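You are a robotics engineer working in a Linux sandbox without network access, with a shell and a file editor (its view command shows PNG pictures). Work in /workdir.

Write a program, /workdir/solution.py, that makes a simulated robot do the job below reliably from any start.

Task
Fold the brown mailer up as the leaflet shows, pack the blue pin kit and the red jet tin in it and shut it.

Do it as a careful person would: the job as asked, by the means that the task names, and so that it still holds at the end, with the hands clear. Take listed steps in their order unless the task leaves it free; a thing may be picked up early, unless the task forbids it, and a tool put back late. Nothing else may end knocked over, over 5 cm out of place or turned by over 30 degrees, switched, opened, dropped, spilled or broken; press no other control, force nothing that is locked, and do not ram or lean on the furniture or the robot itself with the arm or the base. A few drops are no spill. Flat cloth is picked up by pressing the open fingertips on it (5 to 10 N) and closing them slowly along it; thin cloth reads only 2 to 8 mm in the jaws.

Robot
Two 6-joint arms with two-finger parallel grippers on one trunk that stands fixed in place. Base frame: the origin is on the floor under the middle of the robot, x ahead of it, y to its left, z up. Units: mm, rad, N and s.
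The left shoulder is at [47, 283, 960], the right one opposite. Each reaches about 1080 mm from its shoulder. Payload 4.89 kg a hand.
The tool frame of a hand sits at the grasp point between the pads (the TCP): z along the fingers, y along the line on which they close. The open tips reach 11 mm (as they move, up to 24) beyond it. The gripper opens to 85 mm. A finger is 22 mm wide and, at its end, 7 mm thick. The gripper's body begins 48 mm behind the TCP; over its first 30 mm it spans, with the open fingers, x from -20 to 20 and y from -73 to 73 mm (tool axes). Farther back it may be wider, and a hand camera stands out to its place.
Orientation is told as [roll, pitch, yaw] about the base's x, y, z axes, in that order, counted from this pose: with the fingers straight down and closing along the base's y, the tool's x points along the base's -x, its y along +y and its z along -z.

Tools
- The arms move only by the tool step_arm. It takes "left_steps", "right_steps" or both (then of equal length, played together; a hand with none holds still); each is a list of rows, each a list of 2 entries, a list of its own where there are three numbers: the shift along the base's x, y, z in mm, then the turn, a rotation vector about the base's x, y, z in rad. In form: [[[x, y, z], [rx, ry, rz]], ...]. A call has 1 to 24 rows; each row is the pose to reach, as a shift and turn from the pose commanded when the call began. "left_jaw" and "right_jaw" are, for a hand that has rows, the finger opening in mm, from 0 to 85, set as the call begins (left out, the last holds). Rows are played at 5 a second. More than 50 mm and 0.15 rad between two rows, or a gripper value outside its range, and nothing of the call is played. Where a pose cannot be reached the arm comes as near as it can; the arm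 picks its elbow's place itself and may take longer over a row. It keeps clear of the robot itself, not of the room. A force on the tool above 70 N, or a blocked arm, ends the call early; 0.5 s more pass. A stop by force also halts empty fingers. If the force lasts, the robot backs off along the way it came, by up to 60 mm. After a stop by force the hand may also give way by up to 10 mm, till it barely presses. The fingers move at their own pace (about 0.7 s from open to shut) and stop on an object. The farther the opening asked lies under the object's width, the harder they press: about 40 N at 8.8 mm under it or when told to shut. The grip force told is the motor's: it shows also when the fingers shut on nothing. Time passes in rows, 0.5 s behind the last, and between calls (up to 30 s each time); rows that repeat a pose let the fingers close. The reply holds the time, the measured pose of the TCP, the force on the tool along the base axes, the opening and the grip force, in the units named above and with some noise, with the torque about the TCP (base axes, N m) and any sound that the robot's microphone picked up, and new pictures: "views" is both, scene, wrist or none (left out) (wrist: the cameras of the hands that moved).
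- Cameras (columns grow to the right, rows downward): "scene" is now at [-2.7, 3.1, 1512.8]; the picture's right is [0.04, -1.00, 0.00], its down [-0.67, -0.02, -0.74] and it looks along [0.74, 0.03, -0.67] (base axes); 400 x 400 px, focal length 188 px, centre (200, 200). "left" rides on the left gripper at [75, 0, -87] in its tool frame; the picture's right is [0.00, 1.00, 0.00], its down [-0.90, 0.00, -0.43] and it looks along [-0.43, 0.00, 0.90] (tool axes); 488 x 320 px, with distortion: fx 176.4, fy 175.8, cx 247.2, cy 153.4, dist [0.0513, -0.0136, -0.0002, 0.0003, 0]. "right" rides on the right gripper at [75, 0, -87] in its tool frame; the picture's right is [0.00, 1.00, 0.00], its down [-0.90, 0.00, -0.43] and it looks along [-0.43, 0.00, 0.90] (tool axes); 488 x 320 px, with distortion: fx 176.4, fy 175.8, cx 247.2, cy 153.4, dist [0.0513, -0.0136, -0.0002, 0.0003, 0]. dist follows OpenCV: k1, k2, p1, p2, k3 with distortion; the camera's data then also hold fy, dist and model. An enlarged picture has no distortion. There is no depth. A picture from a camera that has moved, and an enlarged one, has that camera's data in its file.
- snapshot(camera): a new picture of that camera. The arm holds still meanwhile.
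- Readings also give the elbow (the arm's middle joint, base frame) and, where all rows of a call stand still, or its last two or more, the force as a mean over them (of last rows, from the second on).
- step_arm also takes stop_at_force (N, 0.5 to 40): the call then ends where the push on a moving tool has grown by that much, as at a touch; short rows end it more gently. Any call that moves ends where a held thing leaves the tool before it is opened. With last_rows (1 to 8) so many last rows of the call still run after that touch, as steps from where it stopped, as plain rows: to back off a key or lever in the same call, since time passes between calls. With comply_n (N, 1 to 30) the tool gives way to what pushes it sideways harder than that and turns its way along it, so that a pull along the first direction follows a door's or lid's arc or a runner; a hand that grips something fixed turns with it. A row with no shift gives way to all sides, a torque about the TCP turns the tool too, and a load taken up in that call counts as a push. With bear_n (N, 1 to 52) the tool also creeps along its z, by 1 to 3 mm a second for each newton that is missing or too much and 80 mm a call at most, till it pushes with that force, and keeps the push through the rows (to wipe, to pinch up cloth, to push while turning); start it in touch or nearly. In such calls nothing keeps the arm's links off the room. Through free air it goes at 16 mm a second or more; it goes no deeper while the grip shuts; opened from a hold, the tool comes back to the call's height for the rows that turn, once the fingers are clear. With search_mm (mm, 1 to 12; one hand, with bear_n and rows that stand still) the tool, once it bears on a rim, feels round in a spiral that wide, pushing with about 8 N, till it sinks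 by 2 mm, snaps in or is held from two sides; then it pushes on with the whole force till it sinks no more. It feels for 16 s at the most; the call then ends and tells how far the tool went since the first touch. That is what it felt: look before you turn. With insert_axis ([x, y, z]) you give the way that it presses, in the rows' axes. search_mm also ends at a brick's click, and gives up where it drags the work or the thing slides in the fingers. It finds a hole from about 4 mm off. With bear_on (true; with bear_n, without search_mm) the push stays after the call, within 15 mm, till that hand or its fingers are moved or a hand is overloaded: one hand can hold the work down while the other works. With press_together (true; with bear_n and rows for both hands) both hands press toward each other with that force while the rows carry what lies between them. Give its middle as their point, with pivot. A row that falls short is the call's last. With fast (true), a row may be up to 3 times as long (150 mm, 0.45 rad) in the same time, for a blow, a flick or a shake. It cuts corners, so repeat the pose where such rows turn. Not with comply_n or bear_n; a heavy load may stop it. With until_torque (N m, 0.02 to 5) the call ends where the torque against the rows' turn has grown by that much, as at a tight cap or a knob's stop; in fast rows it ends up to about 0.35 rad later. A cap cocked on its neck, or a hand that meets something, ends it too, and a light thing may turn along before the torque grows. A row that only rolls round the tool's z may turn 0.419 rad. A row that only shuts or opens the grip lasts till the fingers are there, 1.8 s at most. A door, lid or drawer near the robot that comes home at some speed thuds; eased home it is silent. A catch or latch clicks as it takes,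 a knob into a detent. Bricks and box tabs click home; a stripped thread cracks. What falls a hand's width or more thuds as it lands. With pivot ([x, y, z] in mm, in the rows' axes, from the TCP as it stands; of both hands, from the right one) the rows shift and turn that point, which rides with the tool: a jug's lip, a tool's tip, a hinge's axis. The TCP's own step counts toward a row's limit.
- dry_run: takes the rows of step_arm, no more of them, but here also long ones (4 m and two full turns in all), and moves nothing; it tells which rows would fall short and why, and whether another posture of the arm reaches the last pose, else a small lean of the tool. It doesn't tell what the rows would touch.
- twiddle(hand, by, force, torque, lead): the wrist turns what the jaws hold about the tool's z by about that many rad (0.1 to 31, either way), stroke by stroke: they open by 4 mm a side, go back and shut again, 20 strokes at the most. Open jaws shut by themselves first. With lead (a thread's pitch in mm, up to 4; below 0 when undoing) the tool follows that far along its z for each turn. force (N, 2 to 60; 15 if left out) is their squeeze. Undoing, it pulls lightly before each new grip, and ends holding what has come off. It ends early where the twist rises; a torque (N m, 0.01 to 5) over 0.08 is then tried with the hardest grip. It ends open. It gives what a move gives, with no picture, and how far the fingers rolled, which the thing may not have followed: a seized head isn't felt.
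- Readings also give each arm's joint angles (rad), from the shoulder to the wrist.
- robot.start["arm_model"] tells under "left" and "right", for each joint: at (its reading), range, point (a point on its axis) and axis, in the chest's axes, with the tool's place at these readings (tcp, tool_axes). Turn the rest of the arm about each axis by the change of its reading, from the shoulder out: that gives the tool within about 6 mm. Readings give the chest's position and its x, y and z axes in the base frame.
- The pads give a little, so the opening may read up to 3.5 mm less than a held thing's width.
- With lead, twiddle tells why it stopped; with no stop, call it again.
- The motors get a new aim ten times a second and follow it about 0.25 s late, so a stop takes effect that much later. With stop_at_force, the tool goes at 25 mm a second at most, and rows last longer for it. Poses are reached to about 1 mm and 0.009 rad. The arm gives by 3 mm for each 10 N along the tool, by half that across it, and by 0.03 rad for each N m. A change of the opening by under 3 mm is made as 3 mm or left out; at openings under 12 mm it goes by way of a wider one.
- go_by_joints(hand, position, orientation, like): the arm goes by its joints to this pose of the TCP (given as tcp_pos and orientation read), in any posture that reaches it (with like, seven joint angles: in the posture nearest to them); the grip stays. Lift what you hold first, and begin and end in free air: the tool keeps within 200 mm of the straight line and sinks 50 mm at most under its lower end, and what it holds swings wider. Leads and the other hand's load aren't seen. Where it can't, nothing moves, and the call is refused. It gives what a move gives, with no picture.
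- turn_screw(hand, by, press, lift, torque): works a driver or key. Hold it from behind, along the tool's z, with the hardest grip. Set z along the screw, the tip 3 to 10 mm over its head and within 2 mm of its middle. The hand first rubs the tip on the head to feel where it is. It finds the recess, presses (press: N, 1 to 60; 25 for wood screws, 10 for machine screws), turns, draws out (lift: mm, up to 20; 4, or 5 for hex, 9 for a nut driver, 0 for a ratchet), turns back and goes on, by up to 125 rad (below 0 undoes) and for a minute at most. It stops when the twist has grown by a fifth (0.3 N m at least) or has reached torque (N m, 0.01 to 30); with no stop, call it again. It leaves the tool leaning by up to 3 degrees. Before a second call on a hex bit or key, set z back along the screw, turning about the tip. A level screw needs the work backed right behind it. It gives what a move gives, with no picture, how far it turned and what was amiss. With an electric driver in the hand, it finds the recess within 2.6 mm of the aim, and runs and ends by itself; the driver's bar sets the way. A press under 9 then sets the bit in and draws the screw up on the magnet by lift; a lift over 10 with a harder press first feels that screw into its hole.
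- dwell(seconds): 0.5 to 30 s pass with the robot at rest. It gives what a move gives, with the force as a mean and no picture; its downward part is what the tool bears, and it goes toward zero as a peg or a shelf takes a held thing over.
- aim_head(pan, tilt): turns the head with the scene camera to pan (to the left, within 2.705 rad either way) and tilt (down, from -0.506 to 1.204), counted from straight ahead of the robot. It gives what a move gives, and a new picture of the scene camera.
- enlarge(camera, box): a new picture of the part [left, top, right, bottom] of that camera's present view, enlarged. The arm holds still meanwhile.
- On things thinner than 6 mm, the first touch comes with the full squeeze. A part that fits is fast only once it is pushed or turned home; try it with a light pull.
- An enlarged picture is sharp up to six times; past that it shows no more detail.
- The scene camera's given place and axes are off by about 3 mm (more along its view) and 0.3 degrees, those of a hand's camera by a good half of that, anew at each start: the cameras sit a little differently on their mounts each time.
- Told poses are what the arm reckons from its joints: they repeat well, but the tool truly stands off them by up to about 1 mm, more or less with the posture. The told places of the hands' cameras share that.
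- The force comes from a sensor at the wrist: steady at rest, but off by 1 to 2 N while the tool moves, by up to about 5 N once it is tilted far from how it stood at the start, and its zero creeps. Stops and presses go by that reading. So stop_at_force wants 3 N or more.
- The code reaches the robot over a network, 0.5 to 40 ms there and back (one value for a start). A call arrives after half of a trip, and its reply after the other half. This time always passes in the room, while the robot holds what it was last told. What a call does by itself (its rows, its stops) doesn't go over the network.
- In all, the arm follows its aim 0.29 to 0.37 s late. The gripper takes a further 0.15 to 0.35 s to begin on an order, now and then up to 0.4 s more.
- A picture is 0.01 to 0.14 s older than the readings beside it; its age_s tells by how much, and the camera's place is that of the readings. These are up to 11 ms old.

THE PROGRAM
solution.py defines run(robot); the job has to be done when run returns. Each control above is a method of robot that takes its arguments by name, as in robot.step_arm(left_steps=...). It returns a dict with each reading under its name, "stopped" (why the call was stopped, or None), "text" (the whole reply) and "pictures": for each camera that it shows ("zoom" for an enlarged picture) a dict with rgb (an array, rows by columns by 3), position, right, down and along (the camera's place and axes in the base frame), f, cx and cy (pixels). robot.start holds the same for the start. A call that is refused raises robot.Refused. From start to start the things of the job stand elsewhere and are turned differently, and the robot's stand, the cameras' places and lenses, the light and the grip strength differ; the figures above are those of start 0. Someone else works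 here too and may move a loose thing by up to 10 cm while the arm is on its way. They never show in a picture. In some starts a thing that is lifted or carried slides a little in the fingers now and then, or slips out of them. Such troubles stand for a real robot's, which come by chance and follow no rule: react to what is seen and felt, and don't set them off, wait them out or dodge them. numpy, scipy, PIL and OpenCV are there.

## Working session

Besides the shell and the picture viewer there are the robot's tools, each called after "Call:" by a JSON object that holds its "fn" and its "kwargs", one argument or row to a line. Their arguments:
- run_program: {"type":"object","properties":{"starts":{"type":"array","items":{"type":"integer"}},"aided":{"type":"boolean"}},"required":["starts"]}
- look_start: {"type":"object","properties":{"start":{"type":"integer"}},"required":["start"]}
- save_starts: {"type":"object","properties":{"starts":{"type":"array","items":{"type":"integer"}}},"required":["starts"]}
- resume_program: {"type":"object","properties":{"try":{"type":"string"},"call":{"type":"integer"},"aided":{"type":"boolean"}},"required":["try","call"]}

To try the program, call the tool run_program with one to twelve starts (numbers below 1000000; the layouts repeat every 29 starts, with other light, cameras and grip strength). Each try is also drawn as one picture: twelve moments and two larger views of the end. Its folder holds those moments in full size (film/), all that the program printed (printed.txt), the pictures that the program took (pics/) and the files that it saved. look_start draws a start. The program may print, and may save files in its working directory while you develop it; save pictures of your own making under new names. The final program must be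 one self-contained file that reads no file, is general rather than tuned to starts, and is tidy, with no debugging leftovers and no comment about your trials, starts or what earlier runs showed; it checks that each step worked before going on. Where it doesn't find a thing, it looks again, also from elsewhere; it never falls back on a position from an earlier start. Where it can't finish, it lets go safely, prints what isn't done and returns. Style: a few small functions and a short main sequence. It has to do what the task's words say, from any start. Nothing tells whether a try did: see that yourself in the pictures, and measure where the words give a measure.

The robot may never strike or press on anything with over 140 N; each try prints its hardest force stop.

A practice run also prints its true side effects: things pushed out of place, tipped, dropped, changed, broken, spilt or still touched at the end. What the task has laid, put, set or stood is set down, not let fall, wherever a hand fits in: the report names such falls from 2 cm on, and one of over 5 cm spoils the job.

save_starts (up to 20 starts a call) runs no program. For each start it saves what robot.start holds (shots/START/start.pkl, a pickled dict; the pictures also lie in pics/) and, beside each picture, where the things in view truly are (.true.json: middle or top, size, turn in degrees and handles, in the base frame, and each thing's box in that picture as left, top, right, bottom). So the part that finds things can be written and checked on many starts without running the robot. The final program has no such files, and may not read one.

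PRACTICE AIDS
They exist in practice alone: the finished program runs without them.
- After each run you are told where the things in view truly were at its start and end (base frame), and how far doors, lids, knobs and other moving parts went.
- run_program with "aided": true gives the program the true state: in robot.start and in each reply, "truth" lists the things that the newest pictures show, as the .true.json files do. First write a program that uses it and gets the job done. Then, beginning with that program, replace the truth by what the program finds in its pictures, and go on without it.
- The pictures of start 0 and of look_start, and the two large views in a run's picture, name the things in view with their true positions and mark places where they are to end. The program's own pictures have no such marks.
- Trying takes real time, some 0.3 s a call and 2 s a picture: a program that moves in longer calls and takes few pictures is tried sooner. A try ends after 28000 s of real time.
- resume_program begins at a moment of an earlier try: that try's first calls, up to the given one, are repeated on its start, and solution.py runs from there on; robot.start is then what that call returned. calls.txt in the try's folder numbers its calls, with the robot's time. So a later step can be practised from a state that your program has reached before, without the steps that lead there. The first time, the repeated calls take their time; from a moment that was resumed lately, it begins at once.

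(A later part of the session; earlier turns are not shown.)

Call:
{"fn": "run_program", "kwargs": {
  "starts": [2,19,13],
  "aided": true
}}

```text
start 2: the program ran to its end; ended at 641 s after 299 calls; force stops 0; side effects: none; picture: runs/033_start2/film.png
truly, at the start (base frame, mm): brown mailer middle [708.0, 0.0, 741.0], turned -85.0 degrees; blue pin kit middle [789.0, 340.0, 749.0], turned -41.0 degrees; brown mailer inside top [712.0, 0.0, 743.0], turned -85.0 degrees; red jet tin middle [772.0, -315.0, 749.0], turned 118.0 degrees; brown mailer left inner wall middle [692.0, 199.0, 741.0], turned to 0.0 degrees (shut 90.0, open 0.0); brown mailer left wall top middle [695.0, 164.0, 741.0], turned to 0.0 degrees (shut 90.0, open 0.0); brown mailer left outer wall middle [698.0, 130.0, 741.0], turned to -0.0 degrees (shut 90.0, open 0.0); brown mailer left front ear middle [612.0, 113.0, 741.0], turned to -0.0 degrees (shut 90.0, open 0.0); brown mailer left back ear middle [785.0, 127.0, 741.0], turned to 0.0 degrees (shut 90.0, open 0.0); brown mailer left lid wing middle [874.0, 124.0, 741.0], turned to 0.0 degrees (shut 90.0, open 0.0); brown mailer right front ear middle [632.0, -127.0, 741.0], turned to -0.0 degrees (shut 90.0, open 0.0); brown mailer right inner wall middle [725.0, -198.0, 741.0], turned to 0.0 degrees (shut 90.0, open 0.0); brown mailer right wall top middle [722.0, -164.0, 741.0], turned to 0.0 degrees (shut 90.0, open 0.0); brown mailer right outer wall middle [719.0, -129.0, 741.0], turned to -0.0 degrees (shut 90.0, open 0.0); brown mailer front wall middle [621.0, -7.0, 741.0], turned to 0.0 degrees (shut 90.0, open 0.0); brown mailer back wall middle [796.0, 7.0, 741.0], turned to -0.0 degrees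 (shut 90.0, open 0.0)
truly, at the end (base frame, mm): brown mailer right wall top middle [637.0, -102.0, 805.0], turned to 79.9 degrees (shut 90.0, open 0.0); brown mailer left wall top middle [632.0, 89.0, 805.0], turned to 86.4 degrees (shut 90.0, open 0.0); brown mailer right outer wall middle [638.0, -105.0, 773.0], turned to 89.6 degrees (shut 90.0, open 0.0); brown mailer right inner wall middle [637.0, -98.0, 775.0], turned to 99.4 degrees (shut 90.0, open 0.0); brown mailer left outer wall middle [631.0, 92.0, 773.0], turned to 89.6 degrees (shut 90.0, open 0.0); brown mailer left inner wall middle [632.0, 85.0, 774.0], turned to 92.9 degrees (shut 90.0, open 0.0); brown mailer lid middle [635.0, -7.0, 802.0], turned to 91.2 degrees (shut 90.0, open 0.0); brown mailer back wall middle [690.0, -5.0, 773.0], turned to 91.2 degrees (shut 90.0, open 0.0); brown mailer front wall middle [578.0, -8.0, 773.0], turned to 89.2 degrees (shut 90.0, open 0.0)
truly, parts that move: brown mailer left inner wall turns from 90 (shut) to 0 (open) degrees: 0 at the start, 0 to 107.8 on the way, 92.9 at the end; brown mailer left wall top turns from 90 (shut) to 0 (open) degrees: 0 at the start, 0 to 98.2 on the way, 86.4 at the end; brown mailer left outer wall turns from 90 (shut) to 0 (open) degrees: -0 at the start, -0 to 90.4 on the way, 89.6 at the end; brown mailer left front ear turns from 90 (shut) to 0 (open) degrees: -0 at the start, -33 to 152.6 on the way, 89.5 at the end; brown mailer left back ear turns from 90 (shut) to 0 (open) degrees: 0 at the start, -17.9 to 138.6 on the way, 89.5 at the end; brown mailer left lid wing turns from 90 (shut) to 0 (open) degrees: 0 at the start, 0 to 154.8 on the way, 89.5 at the end; brown mailer right front ear turns from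 90 (shut) to 0 (open) degrees: -0 at the start, -33 to 153 on the way, 89.5 at the end; brown mailer right inner wall turns from 90 (shut) to 0 (open) degrees: 0 at the start, -0.1 to 106.9 on the way, 99.4 at the end
The mailer is folded, packed and shut.

start 19: the program ran to its end; ended at 542 s after 259 calls; force stops 0; side effects: spares box left side is still touched; spares box left inner is still touched; picture: runs/033_start19/film.png
truly, at the start (base frame, mm): brown mailer middle [796.0, 5.0, 741.0], turned 173.0 degrees; blue pin kit middle [754.0, 302.0, 749.0], turned 115.0 degrees; brown mailer inside top [795.0, 1.0, 743.0], turned 173.0 degrees; red jet tin middle [881.0, -303.0, 749.0], turned -121.0 degrees; brown mailer right front ear middle [688.0, 106.0, 741.0], turned to -0.0 degrees (shut 90.0, open 0.0); brown mailer front wall middle [807.0, 92.0, 741.0], turned to 0.0 degrees (shut 90.0, open 0.0); brown mailer right wall top middle [632.0, 26.0, 741.0], turned to -0.0 degrees (shut 90.0, open 0.0); brown mailer right outer wall middle [667.0, 22.0, 741.0], turned to -0.0 degrees (shut 90.0, open 0.0); brown mailer right inner wall middle [598.0, 31.0, 741.0], turned to -0.0 degrees (shut 90.0, open 0.0); brown mailer right lid wing middle [664.0, -154.0, 741.0], turned to 0.0 degrees (shut 90.0, open 0.0); brown mailer tuck flap middle [762.0, -250.0, 741.0], turned to -0.0 degrees (shut 90.0, open 0.0); brown mailer left front ear middle [926.0, 75.0, 741.0], turned to -0.0 degrees (shut 90.0, open 0.0); brown mailer right back ear middle [666.0, -66.0, 741.0], turned to 0.0 degrees (shut 90.0, open 0.0); brown mailer lid middle [773.0, -168.0, 741.0], turned to -0.0 degrees (shut 90.0, open 0.0); brown mailer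 back wall middle [784.0, -83.0, 741.0], turned to -0.0 degrees (shut 90.0, open 0.0); brown mailer left outer wall middle [925.0, -12.0, 741.0], turned to -0.0 degrees (shut 90.0, open 0.0)
truly, at the end (base frame, mm): brown mailer middle [415.0, -93.0, 931.0], turned -176.0 degrees; blue pin kit middle [777.0, 329.0, 749.0], turned 115.0 degrees; brown mailer inside top [415.0, -96.0, 933.0], turned -176.0 degrees; red jet tin middle [878.0, -349.0, 749.0], turned -126.0 degrees; brown mailer left wall top middle [495.0, -71.0, 1010.0], turned to 78.9 degrees (shut 90.0, open 0.0); brown mailer left outer wall middle [505.0, -78.0, 981.0], turned to 89.1 degrees (shut 90.0, open 0.0); brown mailer left inner wall middle [492.0, -79.0, 980.0], turned to 90.2 degrees (shut 90.0, open 0.0); brown mailer left front ear middle [501.0, -48.0, 971.0], turned to 89.4 degrees (shut 90.0, open 0.0); brown mailer left back ear middle [502.0, -110.0, 987.0], turned to 89.4 degrees (shut 90.0, open 0.0); brown mailer left lid wing middle [499.0, -119.0, 1081.0], turned to 0.6 degrees (shut 90.0, open 0.0); brown mailer front wall middle [407.0, -30.0, 946.0], turned to 89.3 degrees (shut 90.0, open 0.0); brown mailer back wall middle [409.0, -141.0, 975.0], turned to 87.7 degrees (shut 90.0, open 0.0); brown mailer lid middle [391.0, -127.0, 1059.0], turned to -3.4 degrees (shut 90.0, open 0.0); brown mailer right inner wall middle [319.0, -91.0, 944.0], turned to 99.5 degrees (shut 90.0, open 0.0); brown mailer tuck flap middle [374.0, -115.0, 1139.0], turned to 0.6 degrees (shut 90.0, open 0.0); brown mailer right wall top middle [308.0, -84.0, 972.0], turned to 79.7 degrees (shut 90.0, open 0.0)
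truly, parts that move: brown mailer right front ear turns from 90 (shut) to 0 (open) degrees: -0 at the start, -30.9 to 149.1 on the way, 89.5 at the end; brown mailer front wall turns from 90 (shut) to 0 (open) degrees: 0 at the start, 0 to 147.8 on the way, 89.3 at the end; brown mailer right wall top turns from 90 (shut) to 0 (open) degrees: -0 at the start, -0.1 to 96.6 on the way, 79.7 at the end; brown mailer right outer wall turns from 90 (shut) to 0 (open) degrees: -0 at the start, -0 to 90.4 on the way, 89.6 at the end; brown mailer right inner wall turns from 90 (shut) to 0 (open) degrees: -0 at the start, -0.1 to 105 on the way, 99.5 at the end; brown mailer right lid wing turns from 90 (shut) to 0 (open) degrees: 0 at the start, 0 to 0.9 on the way, 0.7 at the end; brown mailer tuck flap turns from 90 (shut) to 0 (open) degrees: -0 at the start, -0 to 1.5 on the way, 0.6 at the end; brown mailer left front ear turns from 90 (shut) to 0 (open) degrees: -0 at the start, -30.9 to 151.8 on the way, 89.4 at the end
roll_side: stopped in row 5 (left hand): the held thing left the tool; the commanded pose is now the measured one
Stopped: I can't find the mailer. Not done: fold the mailer, pack the items, shut the mailer

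start 13: the program ran to its end; ended at 458 s after 218 calls; force stops 0; side effects: none; picture: runs/033_start13/film.png
truly, at the start (base frame, mm): brown mailer middle [774.0, -65.0, 741.0], turned -33.0 degrees; blue pin kit middle [731.0, 213.0, 749.0], turned 99.0 degrees; brown mailer inside top [776.0, -62.0, 743.0], turned -33.0 degrees; red jet tin middle [807.0, -281.0, 749.0], turned -38.0 degrees; brown mailer left inner wall middle [608.0, 44.0, 741.0], turned to 0.0 degrees (shut 90.0, open 0.0); brown mailer left wall top middle [636.0, 26.0, 741.0], turned to -0.0 degrees (shut 90.0, open 0.0); brown mailer left outer wall middle [665.0, 6.0, 741.0], turned to -0.0 degrees (shut 90.0, open 0.0); brown mailer left back ear middle [721.0, 73.0, 741.0], turned to 0.0 degrees (shut 90.0, open 0.0); brown mailer left front ear middle [626.0, -72.0, 741.0], turned to -0.0 degrees (shut 90.0, open 0.0); brown mailer front wall middle [726.0, -138.0, 741.0], turned to 0.0 degrees (shut 90.0, open 0.0); brown mailer left lid wing middle [778.0, 142.0, 741.0], turned to 0.0 degrees (shut 90.0, open 0.0); brown mailer right front ear middle [826.0, -203.0, 741.0], turned to -0.0 degrees (shut 90.0, open 0.0); brown mailer back wall middle [822.0, 9.0, 741.0], turned to -0.0 degrees (shut 90.0, open 0.0)
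truly, at the end (base frame, mm): brown mailer middle [709.0, 1.0, 741.0], turned -88.0 degrees; blue pin kit middle [779.0, 354.0, 749.0], turned 99.0 degrees; brown mailer inside top [713.0, 1.0, 743.0], turned -88.0 degrees; red jet tin middle [807.0, -281.0, 749.0], turned -38.0 degrees; brown mailer left lid wing middle [780.0, 113.0, 858.0], turned to 0.0 degrees (shut 90.0, open 0.0); brown mailer right lid wing middle [787.0, -107.0, 858.0], turned to 0.7 degrees (shut 90.0, open 0.0); brown mailer right inner wall middle [713.0, -110.0, 812.0], turned to 50.2 degrees (shut 90.0, open 0.0); brown mailer right wall top middle [714.0, -138.0, 793.0], turned to 49.3 degrees (shut 90.0, open 0.0); brown mailer left inner wall middle [702.0, 200.0, 742.0], turned to -0.0 degrees (shut 90.0, open 0.0); brown mailer right outer wall middle [713.0, -118.0, 766.0], turned to 49.9 degrees (shut 90.0, open 0.0); brown mailer left back ear middle [742.0, 98.0, 775.0], turned to 87.8 degrees (shut 90.0, open 0.0); brown mailer right back ear middle [749.0, -95.0, 775.0], turned to 86.4 degrees (shut 90.0, open 0.0); brown mailer left wall top middle [704.0, 165.0, 742.0], turned to 0.0 degrees (shut 90.0, open 0.0); brown mailer right front ear middle [678.0, -97.0, 774.0], turned to 85.9 degrees (shut 90.0, open 0.0); brown mailer tuck flap middle [796.0, 4.0, 940.0], turned to 1.2 degrees (shut 90.0, open 0.0); brown mailer left front ear middle [672.0, 96.0, 774.0], turned to 86.4 degrees (shut 90.0, open 0.0)
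truly, parts that move: brown mailer left inner wall turns from 90 (shut) to 0 (open) degrees: 0 at the start, 0 to 0 on the way, -0 at the end; brown mailer left wall top turns from 90 (shut) to 0 (open) degrees: -0 at the start, -0 to -0 on the way, 0 at the end; brown mailer left outer wall turns from 90 (shut) to 0 (open) degrees: -0 at the start, -0 to 11.3 on the way, 0.4 at the end; brown mailer left back ear turns from 90 (shut) to 0 (open) degrees: 0 at the start, -11.3 to 150.8 on the way, 87.8 at the end; brown mailer left front ear turns from 90 (shut) to 0 (open) degrees: -0 at the start, -34.6 to 148.4 on the way, 86.4 at the end; brown mailer front wall turns from 90 (shut) to 0 (open) degrees: 0 at the start, 0 to 148.6 on the way, 84.7 at the end; brown mailer left lid wing turns from 90 (shut) to 0 (open) degrees: 0 at the start, 0 to 0.1 on the way, 0 at the end; brown mailer right front ear turns from 90 (shut) to 0 (open) degrees: -0 at the start, -34.6 to 147.2 on the way, 85.9 at the end
roll_side: stopped in row 5 (right hand): the held thing left the tool; the commanded pose is now the measured one
roll_side: stopped in row 3 (right hand): the held thing left the tool; the commanded pose is now the measured one
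roll_side: stopped in row 3 (right hand): the held thing left the tool; the commanded pose is now the measured one
Stopped: roll_side left a fold short of its angle. Not done: fold the mailer, pack the items, shut the mailer
```

```bash
cd /workdir; for r in runs/033*; do echo $r; grep -E "LOOK|PRINT|END" $r/log.txt | cut -c1-230; done
```

```text
runs/033_start13
6 LOOK [193.3,-65.0,56.8] m396 cpu0 err [2.3,-0.0,-0.2]
23 LOOK [173.1,-65.8,56.5] m387 cpu0 err [3.1,-0.8,0.5]
36 LOOK [86.2,-0.8,1.3] m342 cpu0 err [2.2,-0.8,0.3]
48 LOOK [86.0,-0.8,1.3] m345 cpu0 err [2.0,-0.8,0.3]
60 LOOK [85.9,-0.9,1.4] m344 cpu0 err [1.9,-0.9,0.4]
75 LOOK [91.8,-2.4,3.7] m439 cpu1 err [1.8,-0.4,-0.3] fr=87/87 rfe=-15/-16 lfe=-16/-16
97 LOOK [96.8,-1.4,2.3] m387 cpu2 err [1.8,-0.4,0.3] fr=84/84 ba=79/79 li=-29/-30 rfe=-9/-10 rbe=-9/-9 lfe=-9/-10 lbe=-12/-11
114 LOOK [97.3,-1.3,2.3] m400 cpu1 err [2.3,-0.3,0.3] fr=79/79 ba=73/73 li=-29/-30 rfe=87/86 rbe=88/87 lfe=-9/-10 lbe=-12/-11
131 LOOK [97.6,-1.1,2.3] m418 cpu1 err [2.6,-0.1,0.3] fr=79/78 ba=73/73 li=-29/-30 rfe=87/86 rbe=88/87 lfe=88/87 lbe=89/88
151 LOOK [100.5,-1.0,2.4] m412 cpu1 err [2.5,-0.0,0.4] fr=86/85 ba=69/68 li=-2/-2 rfe=82/86 rbe=88/87 ro=46/46 rt=40/29 ri=7/19 lfe=88/86 lbe=89/88
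PRINT roll_side: stopped in row 5 (right hand): the held thing left the tool; the commanded pose is now the measured one
176 LOOK [102.8,-0.3,2.1] m405 cpu1 err [1.8,-0.3,0.1] fr=86/85 ba=83/82 li=-0/0 rfe=78/86 rbe=87/87 ro=47/50 rt=75/49 ri=9/50 lfe=88/86 lbe=91/88
PRINT roll_side: stopped in row 3 (right hand): the held thing left the tool; the commanded pose is now the measured one
197 LOOK [104.7,-0.2,1.9] m404 cpu1 err [1.7,-0.2,-0.1] fr=86/85 ba=80/80 li=-0/-0 rfe=78/86 rbe=87/86 ro=47/50 rt=76/49 ri=9/50 lfe=87/86 lbe=90/88
PRINT roll_side: stopped in row 3 (right hand): the held thing left the tool; the commanded pose is now the measured one
218 LOOK [106.9,0.0,1.9] m409 cpu1 err [1.9,-1.0,-0.1] fr=86/85 ba=81/81 li=1/0 rfe=77/86 rbe=87/86 ro=47/50 rt=76/49 ri=9/50 lfe=87/86 lbe=91/88
PRINT Stopped: roll_side left a fold short of its angle. Not done: fold the mailer,pack the items,shut the mailer
END real 930 s 604.0
runs/033_start19
6 LOOK [226.5,2.8,-97.5] m387 cpu0 err [-1.5,-2.2,-0.5]
23 LOOK [191.8,2.5,-97.5] m382 cpu0 err [-1.2,-2.5,-0.5]
40 LOOK [191.9,2.2,-97.5] m385 cpu0 err [-1.1,-2.8,-0.5]
52 LOOK [172.8,-2.1,-87.1] m368 cpu0 err [-0.2,-3.1,-0.1]
66 LOOK [85.2,-1.2,-1.4] m346 cpu0 err [-0.8,-2.2,-0.4]
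81 LOOK [86.6,-2.0,-0.2] m425 cpu1 err [-0.4,-2.0,-0.2] fr=85/86 rfe=-12/-14 lfe=-12/-14
103 LOOK [90.7,-0.6,-0.9] m389 cpu2 err [-0.3,-1.6,0.1] fr=85/84 ba=80/80 li=-29/-30 rfe=-8/-9 rbe=-11/-10 lfe=-9/-9 lbe=-13/-13
120 LOOK [91.0,-0.8,-0.9] m410 cpu1 err [0.0,-1.8,0.1] fr=77/76 ba=75/75 li=-30/-30 rfe=87/87 rbe=86/85 lfe=-8/-9 lbe=-13/-13
137 LOOK [91.0,-9.9,-6.2] m411 cpu1 err [-0.0,-1.9,-0.2] fr=78/77 ba=80/79 li=-30/-30 rfe=87/87 rbe=85/84 lfe=87/89 lbe=1/1
154 LOOK [91.3,-9.8,-6.2] m428 cpu1 err [-0.7,-1.8,-0.2] fr=77/76 ba=74/74 li=-30/-30 rfe=87/87 rbe=84/84 lfe=87/90 lbe=89/87
174 LOOK [91.5,-9.5,-6.1] m393 cpu1 err [-0.5,-1.5,-0.1] fr=85/84 ba=71/70 li=-2/-2 rfe=87/87 rbe=85/85 ro=47/47 rt=38/30 ri=5/14 lfe=87/90 lbe=89/87
207 LOOK [91.4,-9.4,-6.1] m431 cpu1 err [-0.6,-1.4,-0.1] fr=90/89 ba=88/88 li=2/1 rfe=82/90 rbe=83/90 ro=89/90 rt=80/80 ri=97/100 lfe=87/90 lbe=89/87
224 LOOK [91.4,-8.6,-6.2] m424 cpu1 err [0.4,-0.6,-0.2] fr=89/90 ba=88/88 li=2/1 rfe=82/90 rbe=83/90 ro=89/90 rt=78/80 ri=98/100 lfe=81/90 lbe=89/87 lo=47/47 lt=42/42 li=3/1
PRINT roll_side: stopped in row 5 (left hand): the held thing left the tool; the commanded pose is now the measured one
259 LOOK [-125.0,-295.0,-168.2] m424 cpu5 err [63.0,-202.0,-82.2] fr=89/89 ba=88/88 li=2/-3 rfe=82/90 rbe=83/90 ro=89/90 rt=78/80 ri=98/100 lfe=81/89 lbe=89/89 lo=47/89 lt=42/79 li=3/90
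PRINT Stopped: I can't find the mailer. Not done: fold the mailer,pack the items,shut the mailer
END real 1077 s 603.0
runs/033_start2
6 LOOK [179.8,0.8,4.8] m427 cpu0 err [-0.2,0.8,-0.2]
18 LOOK [83.4,0.9,1.5] m342 cpu0 err [-0.1,0.9,0.5]
33 LOOK [87.1,-0.4,3.2] m425 cpu1 err [-0.4,0.6,0.2] fr=87/87 rfe=-14/-15 lfe=-14/-15
55 LOOK [87.9,1.4,2.6] m380 cpu2 err [-0.6,1.4,-0.4] fr=87/84 ba=79/79 li=-28/-30 rfe=-10/-10 rbe=-10/-9 lfe=-9/-10 lbe=-12/-12
72 LOOK [88.5,1.1,2.6] m390 cpu1 err [-0.0,1.1,-0.4] fr=80/77 ba=74/74 li=-29/-30 rfe=86/90 rbe=87/87 lfe=-9/-10 lbe=-12/-12
89 LOOK [88.3,-3.5,0.4] m415 cpu1 err [-0.2,0.5,0.4] fr=80/77 ba=77/77 li=-30/-30 rfe=86/89 rbe=87/87 lfe=88/89 lbe=82/81
109 LOOK [87.4,-3.4,0.4] m384 cpu1 err [-1.1,1.6,0.4] fr=86/85 ba=69/69 li=1/0 rfe=86/90 rbe=87/87 ro=47/46 rt=41/29 ri=6/19 lfe=89/89 lbe=81/80
142 LOOK [86.5,-1.6,0.3] m364 cpu1 err [-1.0,3.4,0.3] fr=91/89 ba=88/88 li=2/2 rfe=84/90 rbe=82/90 ro=89/90 rt=81/80 ri=97/99 lfe=89/89 lbe=83/80
159 LOOK [85.6,-1.5,0.6] m348 cpu2 err [0.1,3.5,-0.4] fr=91/90 ba=89/88 li=1/2 rfe=85/90 rbe=82/90 ro=89/90 rt=79/80 ri=97/99 lfe=85/89 lbe=83/84 lo=48/47 lt=40/42 li=2/1
192 LOOK [84.3,-1.7,1.0] m348 cpu1 err [-0.2,3.3,0.0] fr=90/89 ba=89/88 li=1/1 rfe=82/90 rbe=82/90 ro=89/90 rt=77/80 ri=97/99 lfe=84/90 lbe=83/90 lo=90/90 lt=82/86 li=97/93
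209 LOOK [84.3,-1.6,1.1] m363 cpu0 err [-0.2,3.4,0.1] fr=89/89 ba=89/89 li=1/1 rfe=82/90 rbe=82/90 ro=89/90 rt=76/80 ri=97/99 lfe=84/90 lbe=83/90 lo=90/90 lt=81/86 li=97/93
217 LOOK [84.4,-1.6,1.1] m372 cpu1 err [-0.1,3.4,0.1] fr=89/89 ba=89/89 li=1/1 rfe=82/90 rbe=82/90 ro=89/90 rt=75/80 ri=97/99 lfe=84/90 lbe=83/90 lo=90/90 lt=81/86 li=97/93
235 LOOK [84.4,-1.7,1.0] m386 cpu1 err [-0.1,3.3,0.0] fr=90/89 ba=89/89 li=1/1 rfe=82/90 rbe=82/90 ro=89/90 rt=74/80 ri=98/99 lfe=81/90 lbe=83/90 lo=90/90 lt=80/86 li=97/93
249 LOOK [83.1,-2.3,1.0] m383 cpu1 err [-0.4,2.7,-0.0] fr=89/89 ba=90/90 li=-1/-1 rfe=82/90 rbe=82/90 rw=93/92 ro=90/90 rt=72/80 ri=98/99 lfe=80/90 lbe=83/90 lo=89/90 lt=79/86 li=96/93
263 LOOK [80.8,-3.4,1.5] m396 cpu1 err [-0.7,2.6,0.5] fr=89/89 ba=90/90 li=-1/-1 rfe=81/90 rbe=82/90 rw=93/92 ro=90/90 rt=71/80 ri=98/99 lfe=80/90 lbe=83/90 lw=90/90 lo=90/90 lt=77/86 li=96/93
279 LOOK [82.2,-3.6,1.8] m416 cpu1 err [-1.3,3.4,-0.2] fr=91/90 ba=89/90 li=3/2 fl=47/47 rfe=82/90 rbe=82/90 rw=93/92 ro=90/90 rt=70/80 ri=98/99 lfe=80/90 lbe=83/90 lw=90/90 lo=90/90 lt=76/86 li=96/93
299 LOOK [84.2,-3.5,2.0] m394 cpu1 err [0.7,3.5,-0.0] fr=89/89 ba=91/90 li=98/91 fl=86/88 rfe=82/90 rbe=82/90 rw=93/92 ro=90/90 rt=68/80 ri=98/99 lfe=80/90 lbe=83/90 lw=85/90 lo=90/90 lt=75/86 li=96/93
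PRINT The mailer is folded,packed and shut.
END real 1255 s 550.5
```

```bash
cd /workdir && awk '$1>=152 && $1<=173' runs/033_start13/log.txt | cut -c1-210; echo; awk '$1>=232 && $1<=248' runs/033_start19/log.txt | cut -c1-250; echo; awk '$1>=118 && $1<=138' runs/033_start2/log.txt | cut -c1-200
```

```text
152 324 take_wall:582<roll_side:695 l[-35.1,-62.6,82.9]w40  
153 330 feel:357<descend:364 l[-35.3,-58.9,33.1]w40  
154 332 set_jaw:368<take_wall:584 l[-34.8,-58.6,31.6]w3  
155 333 roll_side:696<attempt:838 l[-35.1,-56.8,31.7]w3  
156 337 nudge_lid:657<roll_side:697  r[65.8,152.6,162.1]w0 
157 340 nudge_lid:658<roll_side:697  r[65.9,63.1,190.8]w0 
158 344 nudge_lid:659<roll_side:697  r[190.7,40.7,190.7]w0 
159 346 roll_side:698<attempt:838  r[175.1,0.9,50.4]w0 
160 347 roll_side:699<attempt:838  r[153.2,1.3,56.4]w62 
161 351 roll_side:700<attempt:838  r[85.2,0.6,65.8]w62 
162 352 roll_side:701<attempt:838  r[81.3,1.7,44.7]w62 
163 354 roll_side:703<attempt:838  r[81.5,1.3,41.4]w54 
164 355 roll_side:703<attempt:838  r[82.3,1.1,36.0]w48 
165 356 roll_side:703<attempt:838  r[83.7,1.2,28.8]w41 
166 358 roll_side:703<attempt:838  r[85.1,1.3,20.3]w34 
167 359 roll_side:703<attempt:838  r[87.5,1.1,12.2]w29 
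168 361 roll_side:706<attempt:838  r[88.4,1.1,12.7]w21  stopped in row 5 (right hand): the held thing left the tool
169 363 let_go:376<withdraw:409  r[88.5,1.1,14.2]w37 
170 364 let_go:376<withdraw:409  r[99.5,0.6,98.8]w37 
171 366 let_go:376<withdraw:409 l[-35.0,-56.6,31.9]w19  
172 367 let_go:376<withdraw:409 l[-58.7,-58.2,112.7]w19  
173 371 stand_back:401<look:425 l[-214.3,29.7,200.7]w0 r[215.4,10.7,200.6]w0  

232 505 roll_side:698<attempt:838 l[-175.5,-0.7,49.8]w0  
233 506 roll_side:699<attempt:838 l[-153.3,-0.4,55.8]w62  
234 509 roll_side:700<attempt:838 l[-85.7,-0.5,65.5]w62  
235 511 roll_side:701<attempt:838 l[-81.6,-0.1,44.9]w63  
236 512 roll_side:703<attempt:838 l[-82.2,0.1,40.6]w54  
237 513 roll_side:703<attempt:838 l[-81.3,0.2,37.0]w48  
238 515 roll_side:703<attempt:838 l[-83.7,-0.3,28.3]w41  
239 517 roll_side:703<attempt:838 l[-84.9,-0.5,19.9]w34  
240 518 roll_side:703<attempt:838 l[-87.0,-0.6,11.6]w27  
241 521 roll_side:706<attempt:838 l[-89.0,0.3,13.1]w22   stopped in row 5 (left hand): the held thing left the tool
242 522 let_go:376<withdraw:409  r[36.2,-56.9,34.6]w19 
243 524 let_go:376<withdraw:409  r[60.3,-58.2,115.0]w19 
244 526 let_go:376<withdraw:409 l[-89.1,0.3,14.8]w37  
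245 527 let_go:376<withdraw:409 l[-99.9,0.2,98.3]w38  
246 530 stand_back:401<look:425 l[-215.6,-3.5,199.9]w16 r[213.3,43.1,203.2]w0  

118 289 roll_side:699<attempt:838  r[152.8,0.8,56.9]w63 
119 292 roll_side:700<attempt:838  r[84.8,0.5,66.0]w63 
120 294 roll_side:701<attempt:838  r[80.6,0.7,45.5]w63 
121 295 roll_side:703<attempt:838  r[81.1,0.9,41.1]w54 
122 296 roll_side:703<attempt:838  r[81.2,0.9,36.7]w48 
123 298 roll_side:703<attempt:838  r[82.8,0.2,28.6]w39 
124 299 roll_side:703<attempt:838  r[84.3,0.3,20.2]w35 
125 301 roll_side:703<attempt:838  r[86.4,1.0,13.1]w28 
126 304 roll_side:706<attempt:838 L[-5,-2,1] r[89.5,0.6,12.9]w20R[5,2,1] 
127 306 roll_side:706<attempt:838  r[92.9,0.8,12.7]w14 
128 307 roll_side:706<attempt:838  r[95.4,1.0,12.1]w9 
129 309 roll_side:706<attempt:838 L[-7,-1,0] r[94.8,1.2,12.7]w10R[7,2,3] 
130 310 roll_side:706<attempt:838  r[95.4,0.9,11.9]w9 
131 312 let_go:376<roll_side:707  r[94.3,0.9,12.0]w20 
132 313 let_go:376<roll_side:707  r[94.2,0.6,90.5]w20 
133 314 roll_side:708<attempt:838  r[90.1,0.4,90.8]w0 
134 315 roll_side:709<attempt:838  r[89.9,0.5,73.6]w0 
135 318 roll_side:710<attempt:838  r[87.8,0.7,64.5]w0R[-2,-1,11]  heard: click,click
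136 319 roll_side:711<attempt:838  r[89.6,0.6,100.8]w0 
137 321 let_go:376<roll_side:712 l[-35.2,-57.1,30.9]w24  
138 322 let_go:376<roll_side:712 l[-35.2,-58.6,110.8]w24  
```

```bash
cd /workdir && awk '$1>=104 && $1<=134' runs/033_start19/log.txt | grep -v "^ " | cut -c1-170; grep -n MOVED runs/033_start*/log.txt | cut -c1-150 | tail -40
```

```text
104 192 fold_ears:640<attempt:838 l[-129.7,-29.9,129.7]w0 r[175.6,-0.4,132.7]w0  
105 194 pin:567<fold_ears:641 l[-15.1,0.4,48.1]w0  
106 199 feel:357<descend:364 l[-15.5,0.1,9.8]w0  
107 201 pin:569<fold_ears:641 l[-15.5,0.0,3.1]w0L[-1,-5,19]  
108 203 fold_ears:643<attempt:838 L[-1,-5,19] r[129.3,-88.8,25.4]w0 
109 207 fold_ears:644<attempt:838 L[-1,-5,19] r[69.6,-33.7,25.6]w0 
110 213 wait:383<fold_ears:645 L[0,-5,19] 
111 216 fold_ears:646<attempt:838 L[-1,-4,19] r[175.9,-20.8,102.7]w0 
112 218 fold_ears:643<attempt:838 L[0,-4,19] r[129.2,87.4,25.1]w0 
113 222 fold_ears:644<attempt:838 L[0,-4,19] r[69.4,32.7,25.3]w0 
114 228 wait:383<fold_ears:645 L[0,-4,19] 
115 231 fold_ears:646<attempt:838 L[0,-4,19] r[175.6,19.0,103.2]w0 
116 232 fold_ears:647<attempt:838 l[-15.5,0.0,103.5]w0  
117 236 stand_back:401<look:425 l[-215.1,16.5,200.3]w0 r[215.1,23.1,202.8]w0  
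120 LOOK [91.0,-0.8,-0.9] m410 cpu1 err [0.0,-1.8,0.1] fr=77/76 ba=75/75 li=-30/-30 rfe=87/87 rbe=86/85 lfe=-8/-9 lbe=-13/-13
121 240 fold_ears:640<attempt:838 l[-175.6,-0.1,130.4]w0 r[130.4,-30.5,132.7]w0  
122 242 pin:567<fold_ears:641  r[15.7,-0.3,51.3]w0 
123 246 feel:357<descend:364  r[15.4,-0.3,12.8]w0 
124 248 pin:569<fold_ears:641  r[15.7,-0.2,3.1]w0R[1,-3,13] 
125 250 fold_ears:643<attempt:838 l[-129.2,-88.8,22.2]w0 R[1,-3,13] 
126 254 fold_ears:644<attempt:838 l[-69.0,-33.0,22.4]w0 R[1,-3,14] 
127 260 wait:383<fold_ears:645  R[1,-3,13]
128 263 fold_ears:646<attempt:838 l[-175.5,-20.6,100.1]w0 R[1,-2,13] 
129 265 fold_ears:643<attempt:838 l[-133.9,90.0,23.8]w0L[-8,2,3] R[5,-1,14] 
130 269 fold_ears:644<attempt:838 l[-69.3,32.0,21.8]w0 R[5,-1,13] 
131 275 wait:383<fold_ears:645  R[5,-1,13]
132 278 fold_ears:646<attempt:838 l[-175.7,19.0,100.0]w0 R[4,-1,13] 
133 280 fold_ears:647<attempt:838  r[15.6,-0.3,106.3]w0 
134 283 stand_back:401<look:425 l[-216.3,16.5,200.2]w0 r[215.3,22.6,202.8]w0  
runs/033_start13/log.txt:66:   MOVED brown mailer [695.0,-2.0,742.0] [694.0,-2.0,760.0] -86.0 19
runs/033_start13/log.txt:69:   MOVED brown mailer [693.0,-2.0,760.0] [695.0,-2.0,751.0] -87.0 9
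runs/033_start13/log.txt:75:   MOVED brown mailer [699.0,0.0,751.0] [700.0,0.0,742.0] -86.0 0
runs/033_start13/log.txt:123:   MOVED brown mailer [702.0,-1.0,744.0] [702.0,1.0,761.0] -88.0 11
runs/033_start13/log.txt:126:   MOVED brown mailer [702.0,1.0,761.0] [702.0,-1.0,744.0] -88.0 2
runs/033_start19/log.txt:11:   MOVED blue pin kit [755.0,303.0,749.0] [777.0,329.0,759.0] 115.0 0
runs/033_start19/log.txt:13:   MOVED blue pin kit [777.0,329.0,759.0] [777.0,329.0,749.0] 115.0 0
runs/033_start19/log.txt:27:   MOVED red jet tin [881.0,-301.0,749.0] [878.0,-349.0,759.0] -125.0 0
runs/033_start19/log.txt:29:   MOVED red jet tin [878.0,-349.0,759.0] [878.0,-349.0,749.0] -125.0 0
runs/033_start19/log.txt:41:   MOVED brown mailer [796.0,5.0,741.0] [776.0,1.0,741.0] -177.0 0
runs/033_start19/log.txt:51:   MOVED brown mailer [776.0,1.0,742.0] [731.0,0.0,741.0] -140.0 0
runs/033_start19/log.txt:53:   MOVED brown mailer [731.0,0.0,741.0] [691.0,1.0,742.0] -94.0 0
runs/033_start19/log.txt:75:   MOVED brown mailer [690.0,0.0,742.0] [687.0,1.0,760.0] -90.0 18
runs/033_start19/log.txt:78:   MOVED brown mailer [687.0,1.0,760.0] [690.0,1.0,751.0] -90.0 10
runs/033_start19/log.txt:84:   MOVED brown mailer [694.0,3.0,751.0] [695.0,3.0,742.0] -90.0 0
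runs/033_start19/log.txt:117:   MOVED brown mailer [695.0,1.0,741.0] [694.0,-8.0,741.0] -96.0 0
runs/033_start19/log.txt:148:   MOVED brown mailer [695.0,-9.0,745.0] [695.0,-6.0,761.0] -96.0 11
runs/033_start19/log.txt:151:   MOVED brown mailer [695.0,-6.0,761.0] [695.0,-8.0,744.0] -96.0 2
runs/033_start19/log.txt:196:   MOVED brown mailer [695.0,-8.0,742.0] [694.0,-9.0,758.0] -96.0 10
runs/033_start19/log.txt:199:   MOVED brown mailer [694.0,-9.0,758.0] [695.0,-8.0,743.0] -96.0 1
runs/033_start19/log.txt:229:   MOVED brown mailer [694.0,-4.0,741.0] [695.0,24.0,781.0] -97.0 23
runs/033_start19/log.txt:231:   MOVED brown mailer [695.0,24.0,781.0] [632.0,193.0,890.0] -176.0 19
runs/033_start19/log.txt:233:   MOVED brown mailer [632.0,193.0,890.0] [688.0,438.0,970.0] -176.0 19
runs/033_start19/log.txt:235:   MOVED brown mailer [688.0,438.0,970.0] [415.0,-93.0,931.0] -176.0 19
runs/033_start2/log.txt:9:   MOVED brown mailer [708.0,0.0,741.0] [634.0,0.0,742.0] -88.0 0
runs/033_start2/log.txt:30:   MOVED brown mailer [637.0,-1.0,742.0] [634.0,-1.0,760.0] -87.0 18
runs/033_start2/log.txt:33:   MOVED brown mailer [634.0,-1.0,760.0] [636.0,-1.0,751.0] -87.0 10
runs/033_start2/log.txt:39:   MOVED brown mailer [640.0,1.0,751.0] [641.0,1.0,742.0] -87.0 0
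runs/033_start2/log.txt:87:   MOVED brown mailer [638.0,-5.0,746.0] [639.0,-3.0,763.0] -89.0 13
runs/033_start2/log.txt:90:   MOVED brown mailer [639.0,-3.0,763.0] [639.0,-5.0,747.0] -89.0 3
runs/033_start2/log.txt:135:   MOVED brown mailer [637.0,-5.0,742.0] [636.0,-6.0,759.0] -89.0 10
runs/033_start2/log.txt:138:   MOVED brown mailer [636.0,-6.0,759.0] [636.0,-5.0,743.0] -90.0 1
runs/033_start2/log.txt:184:   MOVED blue pin kit [789.0,339.0,749.0] [637.0,10.0,831.0] 1.0 12
runs/033_start2/log.txt:186:   MOVED blue pin kit [637.0,10.0,831.0] [638.0,10.0,781.0] 1.0 12
runs/033_start2/log.txt:188:   MOVED blue pin kit [638.0,10.0,781.0] [637.0,10.0,761.0] 1.0 12
runs/033_start2/log.txt:191:   MOVED blue pin kit [637.0,10.0,761.0] [639.0,10.0,752.0] 1.0 0
runs/033_start2/log.txt:199:   MOVED blue pin kit [639.0,10.0,752.0] [640.0,45.0,752.0] -2.0 0
runs/033_start2/log.txt:210:   MOVED red jet tin [772.0,-313.0,749.0] [635.0,-21.0,831.0] 121.0 12
runs/033_start2/log.txt:212:   MOVED red jet tin [635.0,-21.0,831.0] [635.0,-21.0,780.0] 121.0 12
runs/033_start2/log.txt:214:   MOVED red jet tin [635.0,-21.0,780.0] [634.0,-21.0,757.0] 122.0 11
```

View /workdir/runs/033_start2/film.png

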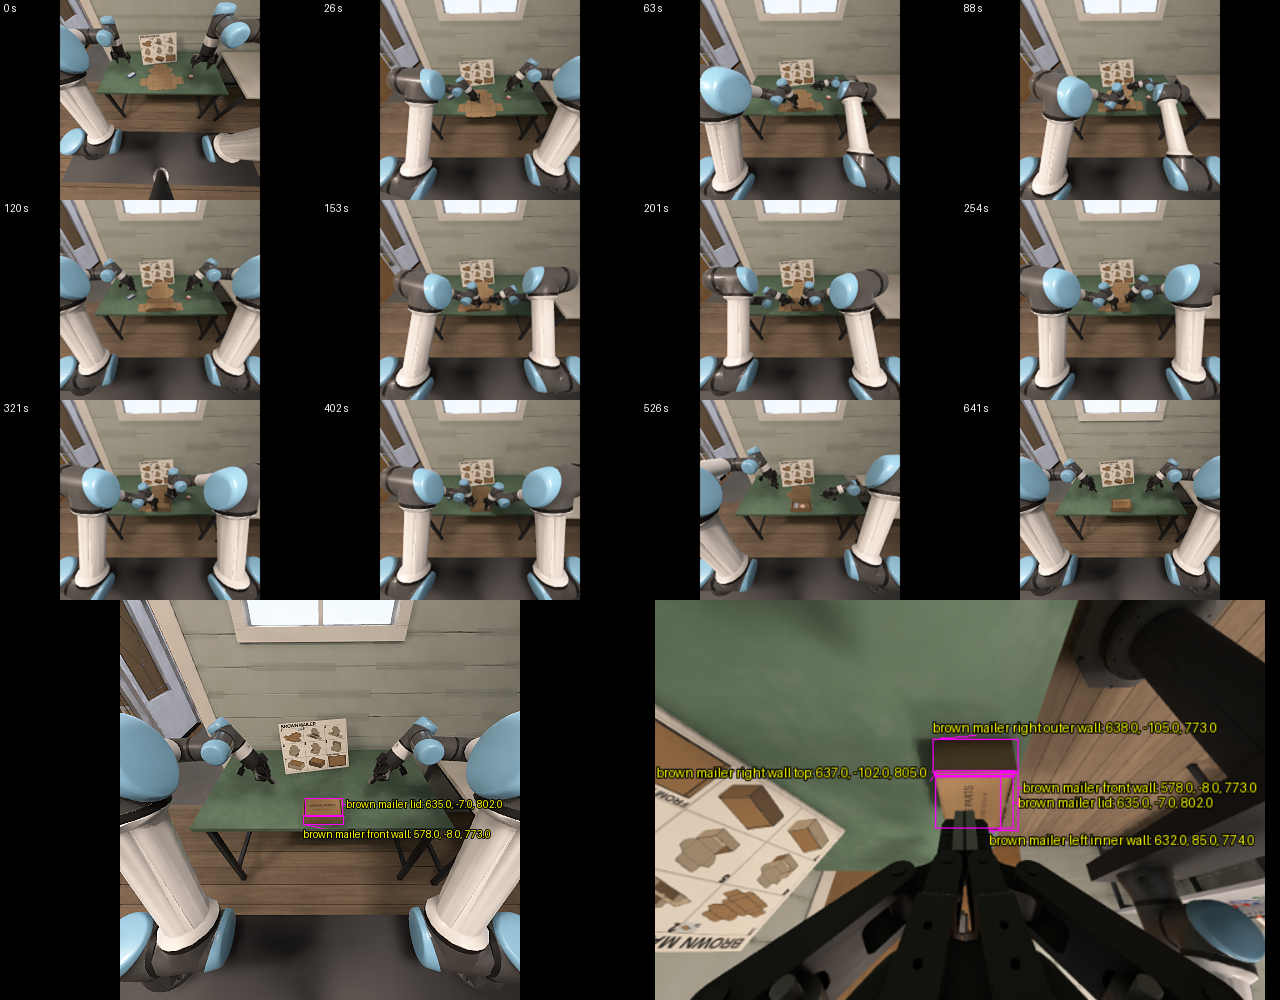

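```bash
cd /workdir && head -c 600 runs/033_start19/calls.txt; echo; grep -h -o "the force on the tool changed.*" runs/0[0-2]*/log.txt runs/0[0-2]*/printed.txt 2>/dev/null | sort | uniq -c | sort -rn | head -5; awk '$1>=7 && $1<=66' runs/033_start19/log.txt | grep -v "^ " | cut -c1-170; sed -n 60,84p dev/lib.py | cut -c1-220
```

```text
1 3.3 s step_arm
2 4.4 s aim_head
3 6.4 s step_arm
4 6.4 s enlarge
5 6.4 s snapshot
6 6.4 s snapshot
7 6.7 s enlarge
8 6.8 s enlarge
9 6.8 s enlarge
10 8.7 s step_arm
11 8.8 s snapshot
12 10.3 s step_arm
13 13.2 s step_arm
14 15.7 s step_arm
15 17.0 s step_arm
16 19.0 s step_arm
17 19.9 s step_arm
18 21.7 s step_arm
19 23.2 s step_arm
20 25.1 s step_arm
21 25.1 s enlarge
22 25.1 s snapshot
23 25.2 s snapshot
24 25.4 s enlarge
25 25.5 s enlarge
26 25.5 s enlarge
27 28.8 s step_arm
28 28.8 s snapshot
29 30.4 s step_arm
30 33.3 s step_arm
31 35.6 s step_arm
32 37.1 s step_arm
33 39.2 s step_arm
3
      2 the force on the tool changed by as much as was asked; the commanded pose now lies on the row's line, as far along as the tool got
10 9 pick:473<clear_away:522 l[79.7,-289.3,98.2]w80  
12 10 pick:480<clear_away:522 l[76.6,-289.7,33.0]w80  
13 13 feel:357<descend:364 l[76.6,-289.5,11.1]w80  
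14 16 set_jaw:368<pick:482 l[76.5,-289.4,3.1]w50  
15 17 clear_away:528<attempt:838 l[58.7,-317.6,12.7]w50  
16 19 feel:357<set_down:490 l[58.1,-317.9,3.1]w50   stopped in row 6 (left hand): 
17 20 set_down:491<clear_away:529 l[58.2,-317.7,3.8]w50  
18 22 let_go:376<set_down:492 l[58.1,-317.7,5.4]w58  
19 23 let_go:376<set_down:492 l[58.3,-317.6,90.2]w58  
20 25 stand_back:401<look:425 l[8.2,-216.1,200.7]w0 r[-47.9,210.4,199.4]w0  
23 LOOK [191.8,2.5,-97.5] m382 cpu0 err [-1.2,-2.5,-0.5]
27 29 pick:473<clear_away:522  r[-123.8,293.9,98.8]w82 
29 30 pick:480<clear_away:522  r[-126.4,290.7,33.5]w82 
30 33 feel:357<descend:364  r[-125.8,291.0,11.2]w82 
31 36 set_jaw:368<pick:482  r[-125.8,290.9,2.8]w52 
32 37 clear_away:528<attempt:838  r[-128.5,338.2,12.7]w52 
33 39 feel:357<set_down:490  r[-128.6,338.1,2.7]w52  stopped in row 6 (right hand): 
34 40 set_down:491<clear_away:529  r[-128.6,338.1,3.3]w52 
35 42 let_go:376<set_down:492  r[-128.7,338.2,5.3]w60 
36 43 let_go:376<set_down:492  r[-128.7,338.1,90.4]w60 
37 47 stand_back:401<look:425 l[8.8,-216.4,200.5]w0 r[-47.8,210.4,199.6]w0  
40 LOOK [191.9,2.2,-97.5] m385 cpu0 err [-1.1,-2.8,-0.5]
44 51 slide_blank:550<attempt:838 l[166.4,-74.2,12.7]w0 r[-166.4,74.4,15.3]w0  
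45 53 feel:357<slide_blank:553  r[-166.3,74.4,2.5]w0 
46 55 feel:357<slide_blank:553 l[166.5,-74.4,-0.4]w0   stopped in row 7 (left hand): 
47 58 slide_blank:558<attempt:838 l[185.5,-30.6,-0.5]w0L[0,-3,6] r[-152.5,38.5,2.6]w0R[2,4,5]  
48 60 slide_blank:561<attempt:838 l[164.9,-72.2,59.8]w0 r[-164.7,72.7,65.1]w0  
49 63 stand_back:401<look:425 l[-34.5,-213.1,200.1]w0 r[-4.7,215.6,201.8]w0  
52 LOOK [172.8,-2.1,-87.1] m368 cpu0 err [-0.2,-3.1,-0.1]
56 67 slide_blank:550<attempt:838 l[-162.8,-78.3,14.2]w0 r[166.9,74.5,13.7]w0  
57 69 feel:357<slide_blank:553  r[166.9,74.5,-0.4]w0 
58 71 feel:357<slide_blank:553 l[-162.6,-78.4,1.0]w0   stopped in row 7 (left hand): 
59 77 slide_blank:558<attempt:838 l[-32.9,-156.4,-0.5]w0L[-4,1,6] r[128.2,147.2,-0.5]w0R[4,-1,7]  
60 82 slide_blank:558<attempt:838 l[146.3,-168.7,-0.6]w0L[-4,-2,8] r[38.5,158.3,-0.5]w0R[3,3,6]  
61 84 slide_blank:558<attempt:838 l[154.1,-166.2,-0.7]w0L[-4,-2,8] r[34.4,156.2,-0.4]w0R[3,3,6]  
62 85 slide_blank:561<attempt:838 l[-160.9,-76.5,60.1]w0 r[164.7,71.5,61.9]w0  
63 88 stand_back:401<look:425 l[-215.0,20.3,200.2]w0 r[214.9,19.7,202.7]w0  
66 LOOK [85.2,-1.2,-1.4] m346 cpu0 err [-0.8,-2.2,-0.4]
                a, b = p[min(i - 1, len(p) - 1)], p[min(i, len(p) - 1)]
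                rv = Rot.from_matrix(b[1] @ a[1].T).as_rotvec()
                seg[h] = a, b, rv
                k = max(k, int(np.ceil(np.linalg.norm(b[0] - a[0]) / step)), int(np.ceil(np.linalg.norm(rv) / turn)))
            for h, (a, b, rv) in seg.items():
                rows[h] += [(a[0] + (b[0] - a[0]) * j / k, Rot.from_rotvec(rv * j / k).as_matrix() @ a[1]) for j in range(1, k + 1)]
        for h in rows: rows[h] += [rows[h][-1]] * hold
        N = len(next(iter(rows.values())))
        for i in range(0, N, 24):
            args = dict(kw); s.robot.__dict__.get('mock') and setattr(s.robot, 'rig', (s, tag))
            for h in rows:
                p0, R0 = s.cmd[h]
                args[h + '_steps'] = [[(p - p0).tolist(), Rot.from_matrix(R @ R0.T).as_rotvec().tolist()] for p, R in rows[h][i:i + 24]]
                if jaws and h in jaws: args[h + '_jaw'] = s.jaw[h] = jaws[h]
            r = s.last = s.note(s.robot.step_arm(**args)); s.n += 1
            for h in rows:
                line = [s.cmd[h]] + rows[h][i:i + 24]
                s.cmd[h] = line[-1]
                if 'bear_n' in kw: s.sync(h)
                elif r['stopped']: s.cmd[h] = nearest(line, s.pose(h)[0])
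            extra = [l for l in r['text'].split('\n') if not l.startswith(('left_', 'right_', 'chest', 'head', 't:', 'pictures', 'stops so far'))]
            extra = [re.sub(r'(left|right) joints allow[^]]*\]|the force on the tool changed.*', '', l) for l in extra]
            log(s.n, tag, 't%.0f' % r['t'], *[(f"{h[0]}{r1(s.tip(h))} w{r[h+'_width']:.0f} " if h in rows else h[0]) + f"F{r1(s.force(h))}" for h in HANDS], *extra)
            if r['stopped']: break
        return r
```

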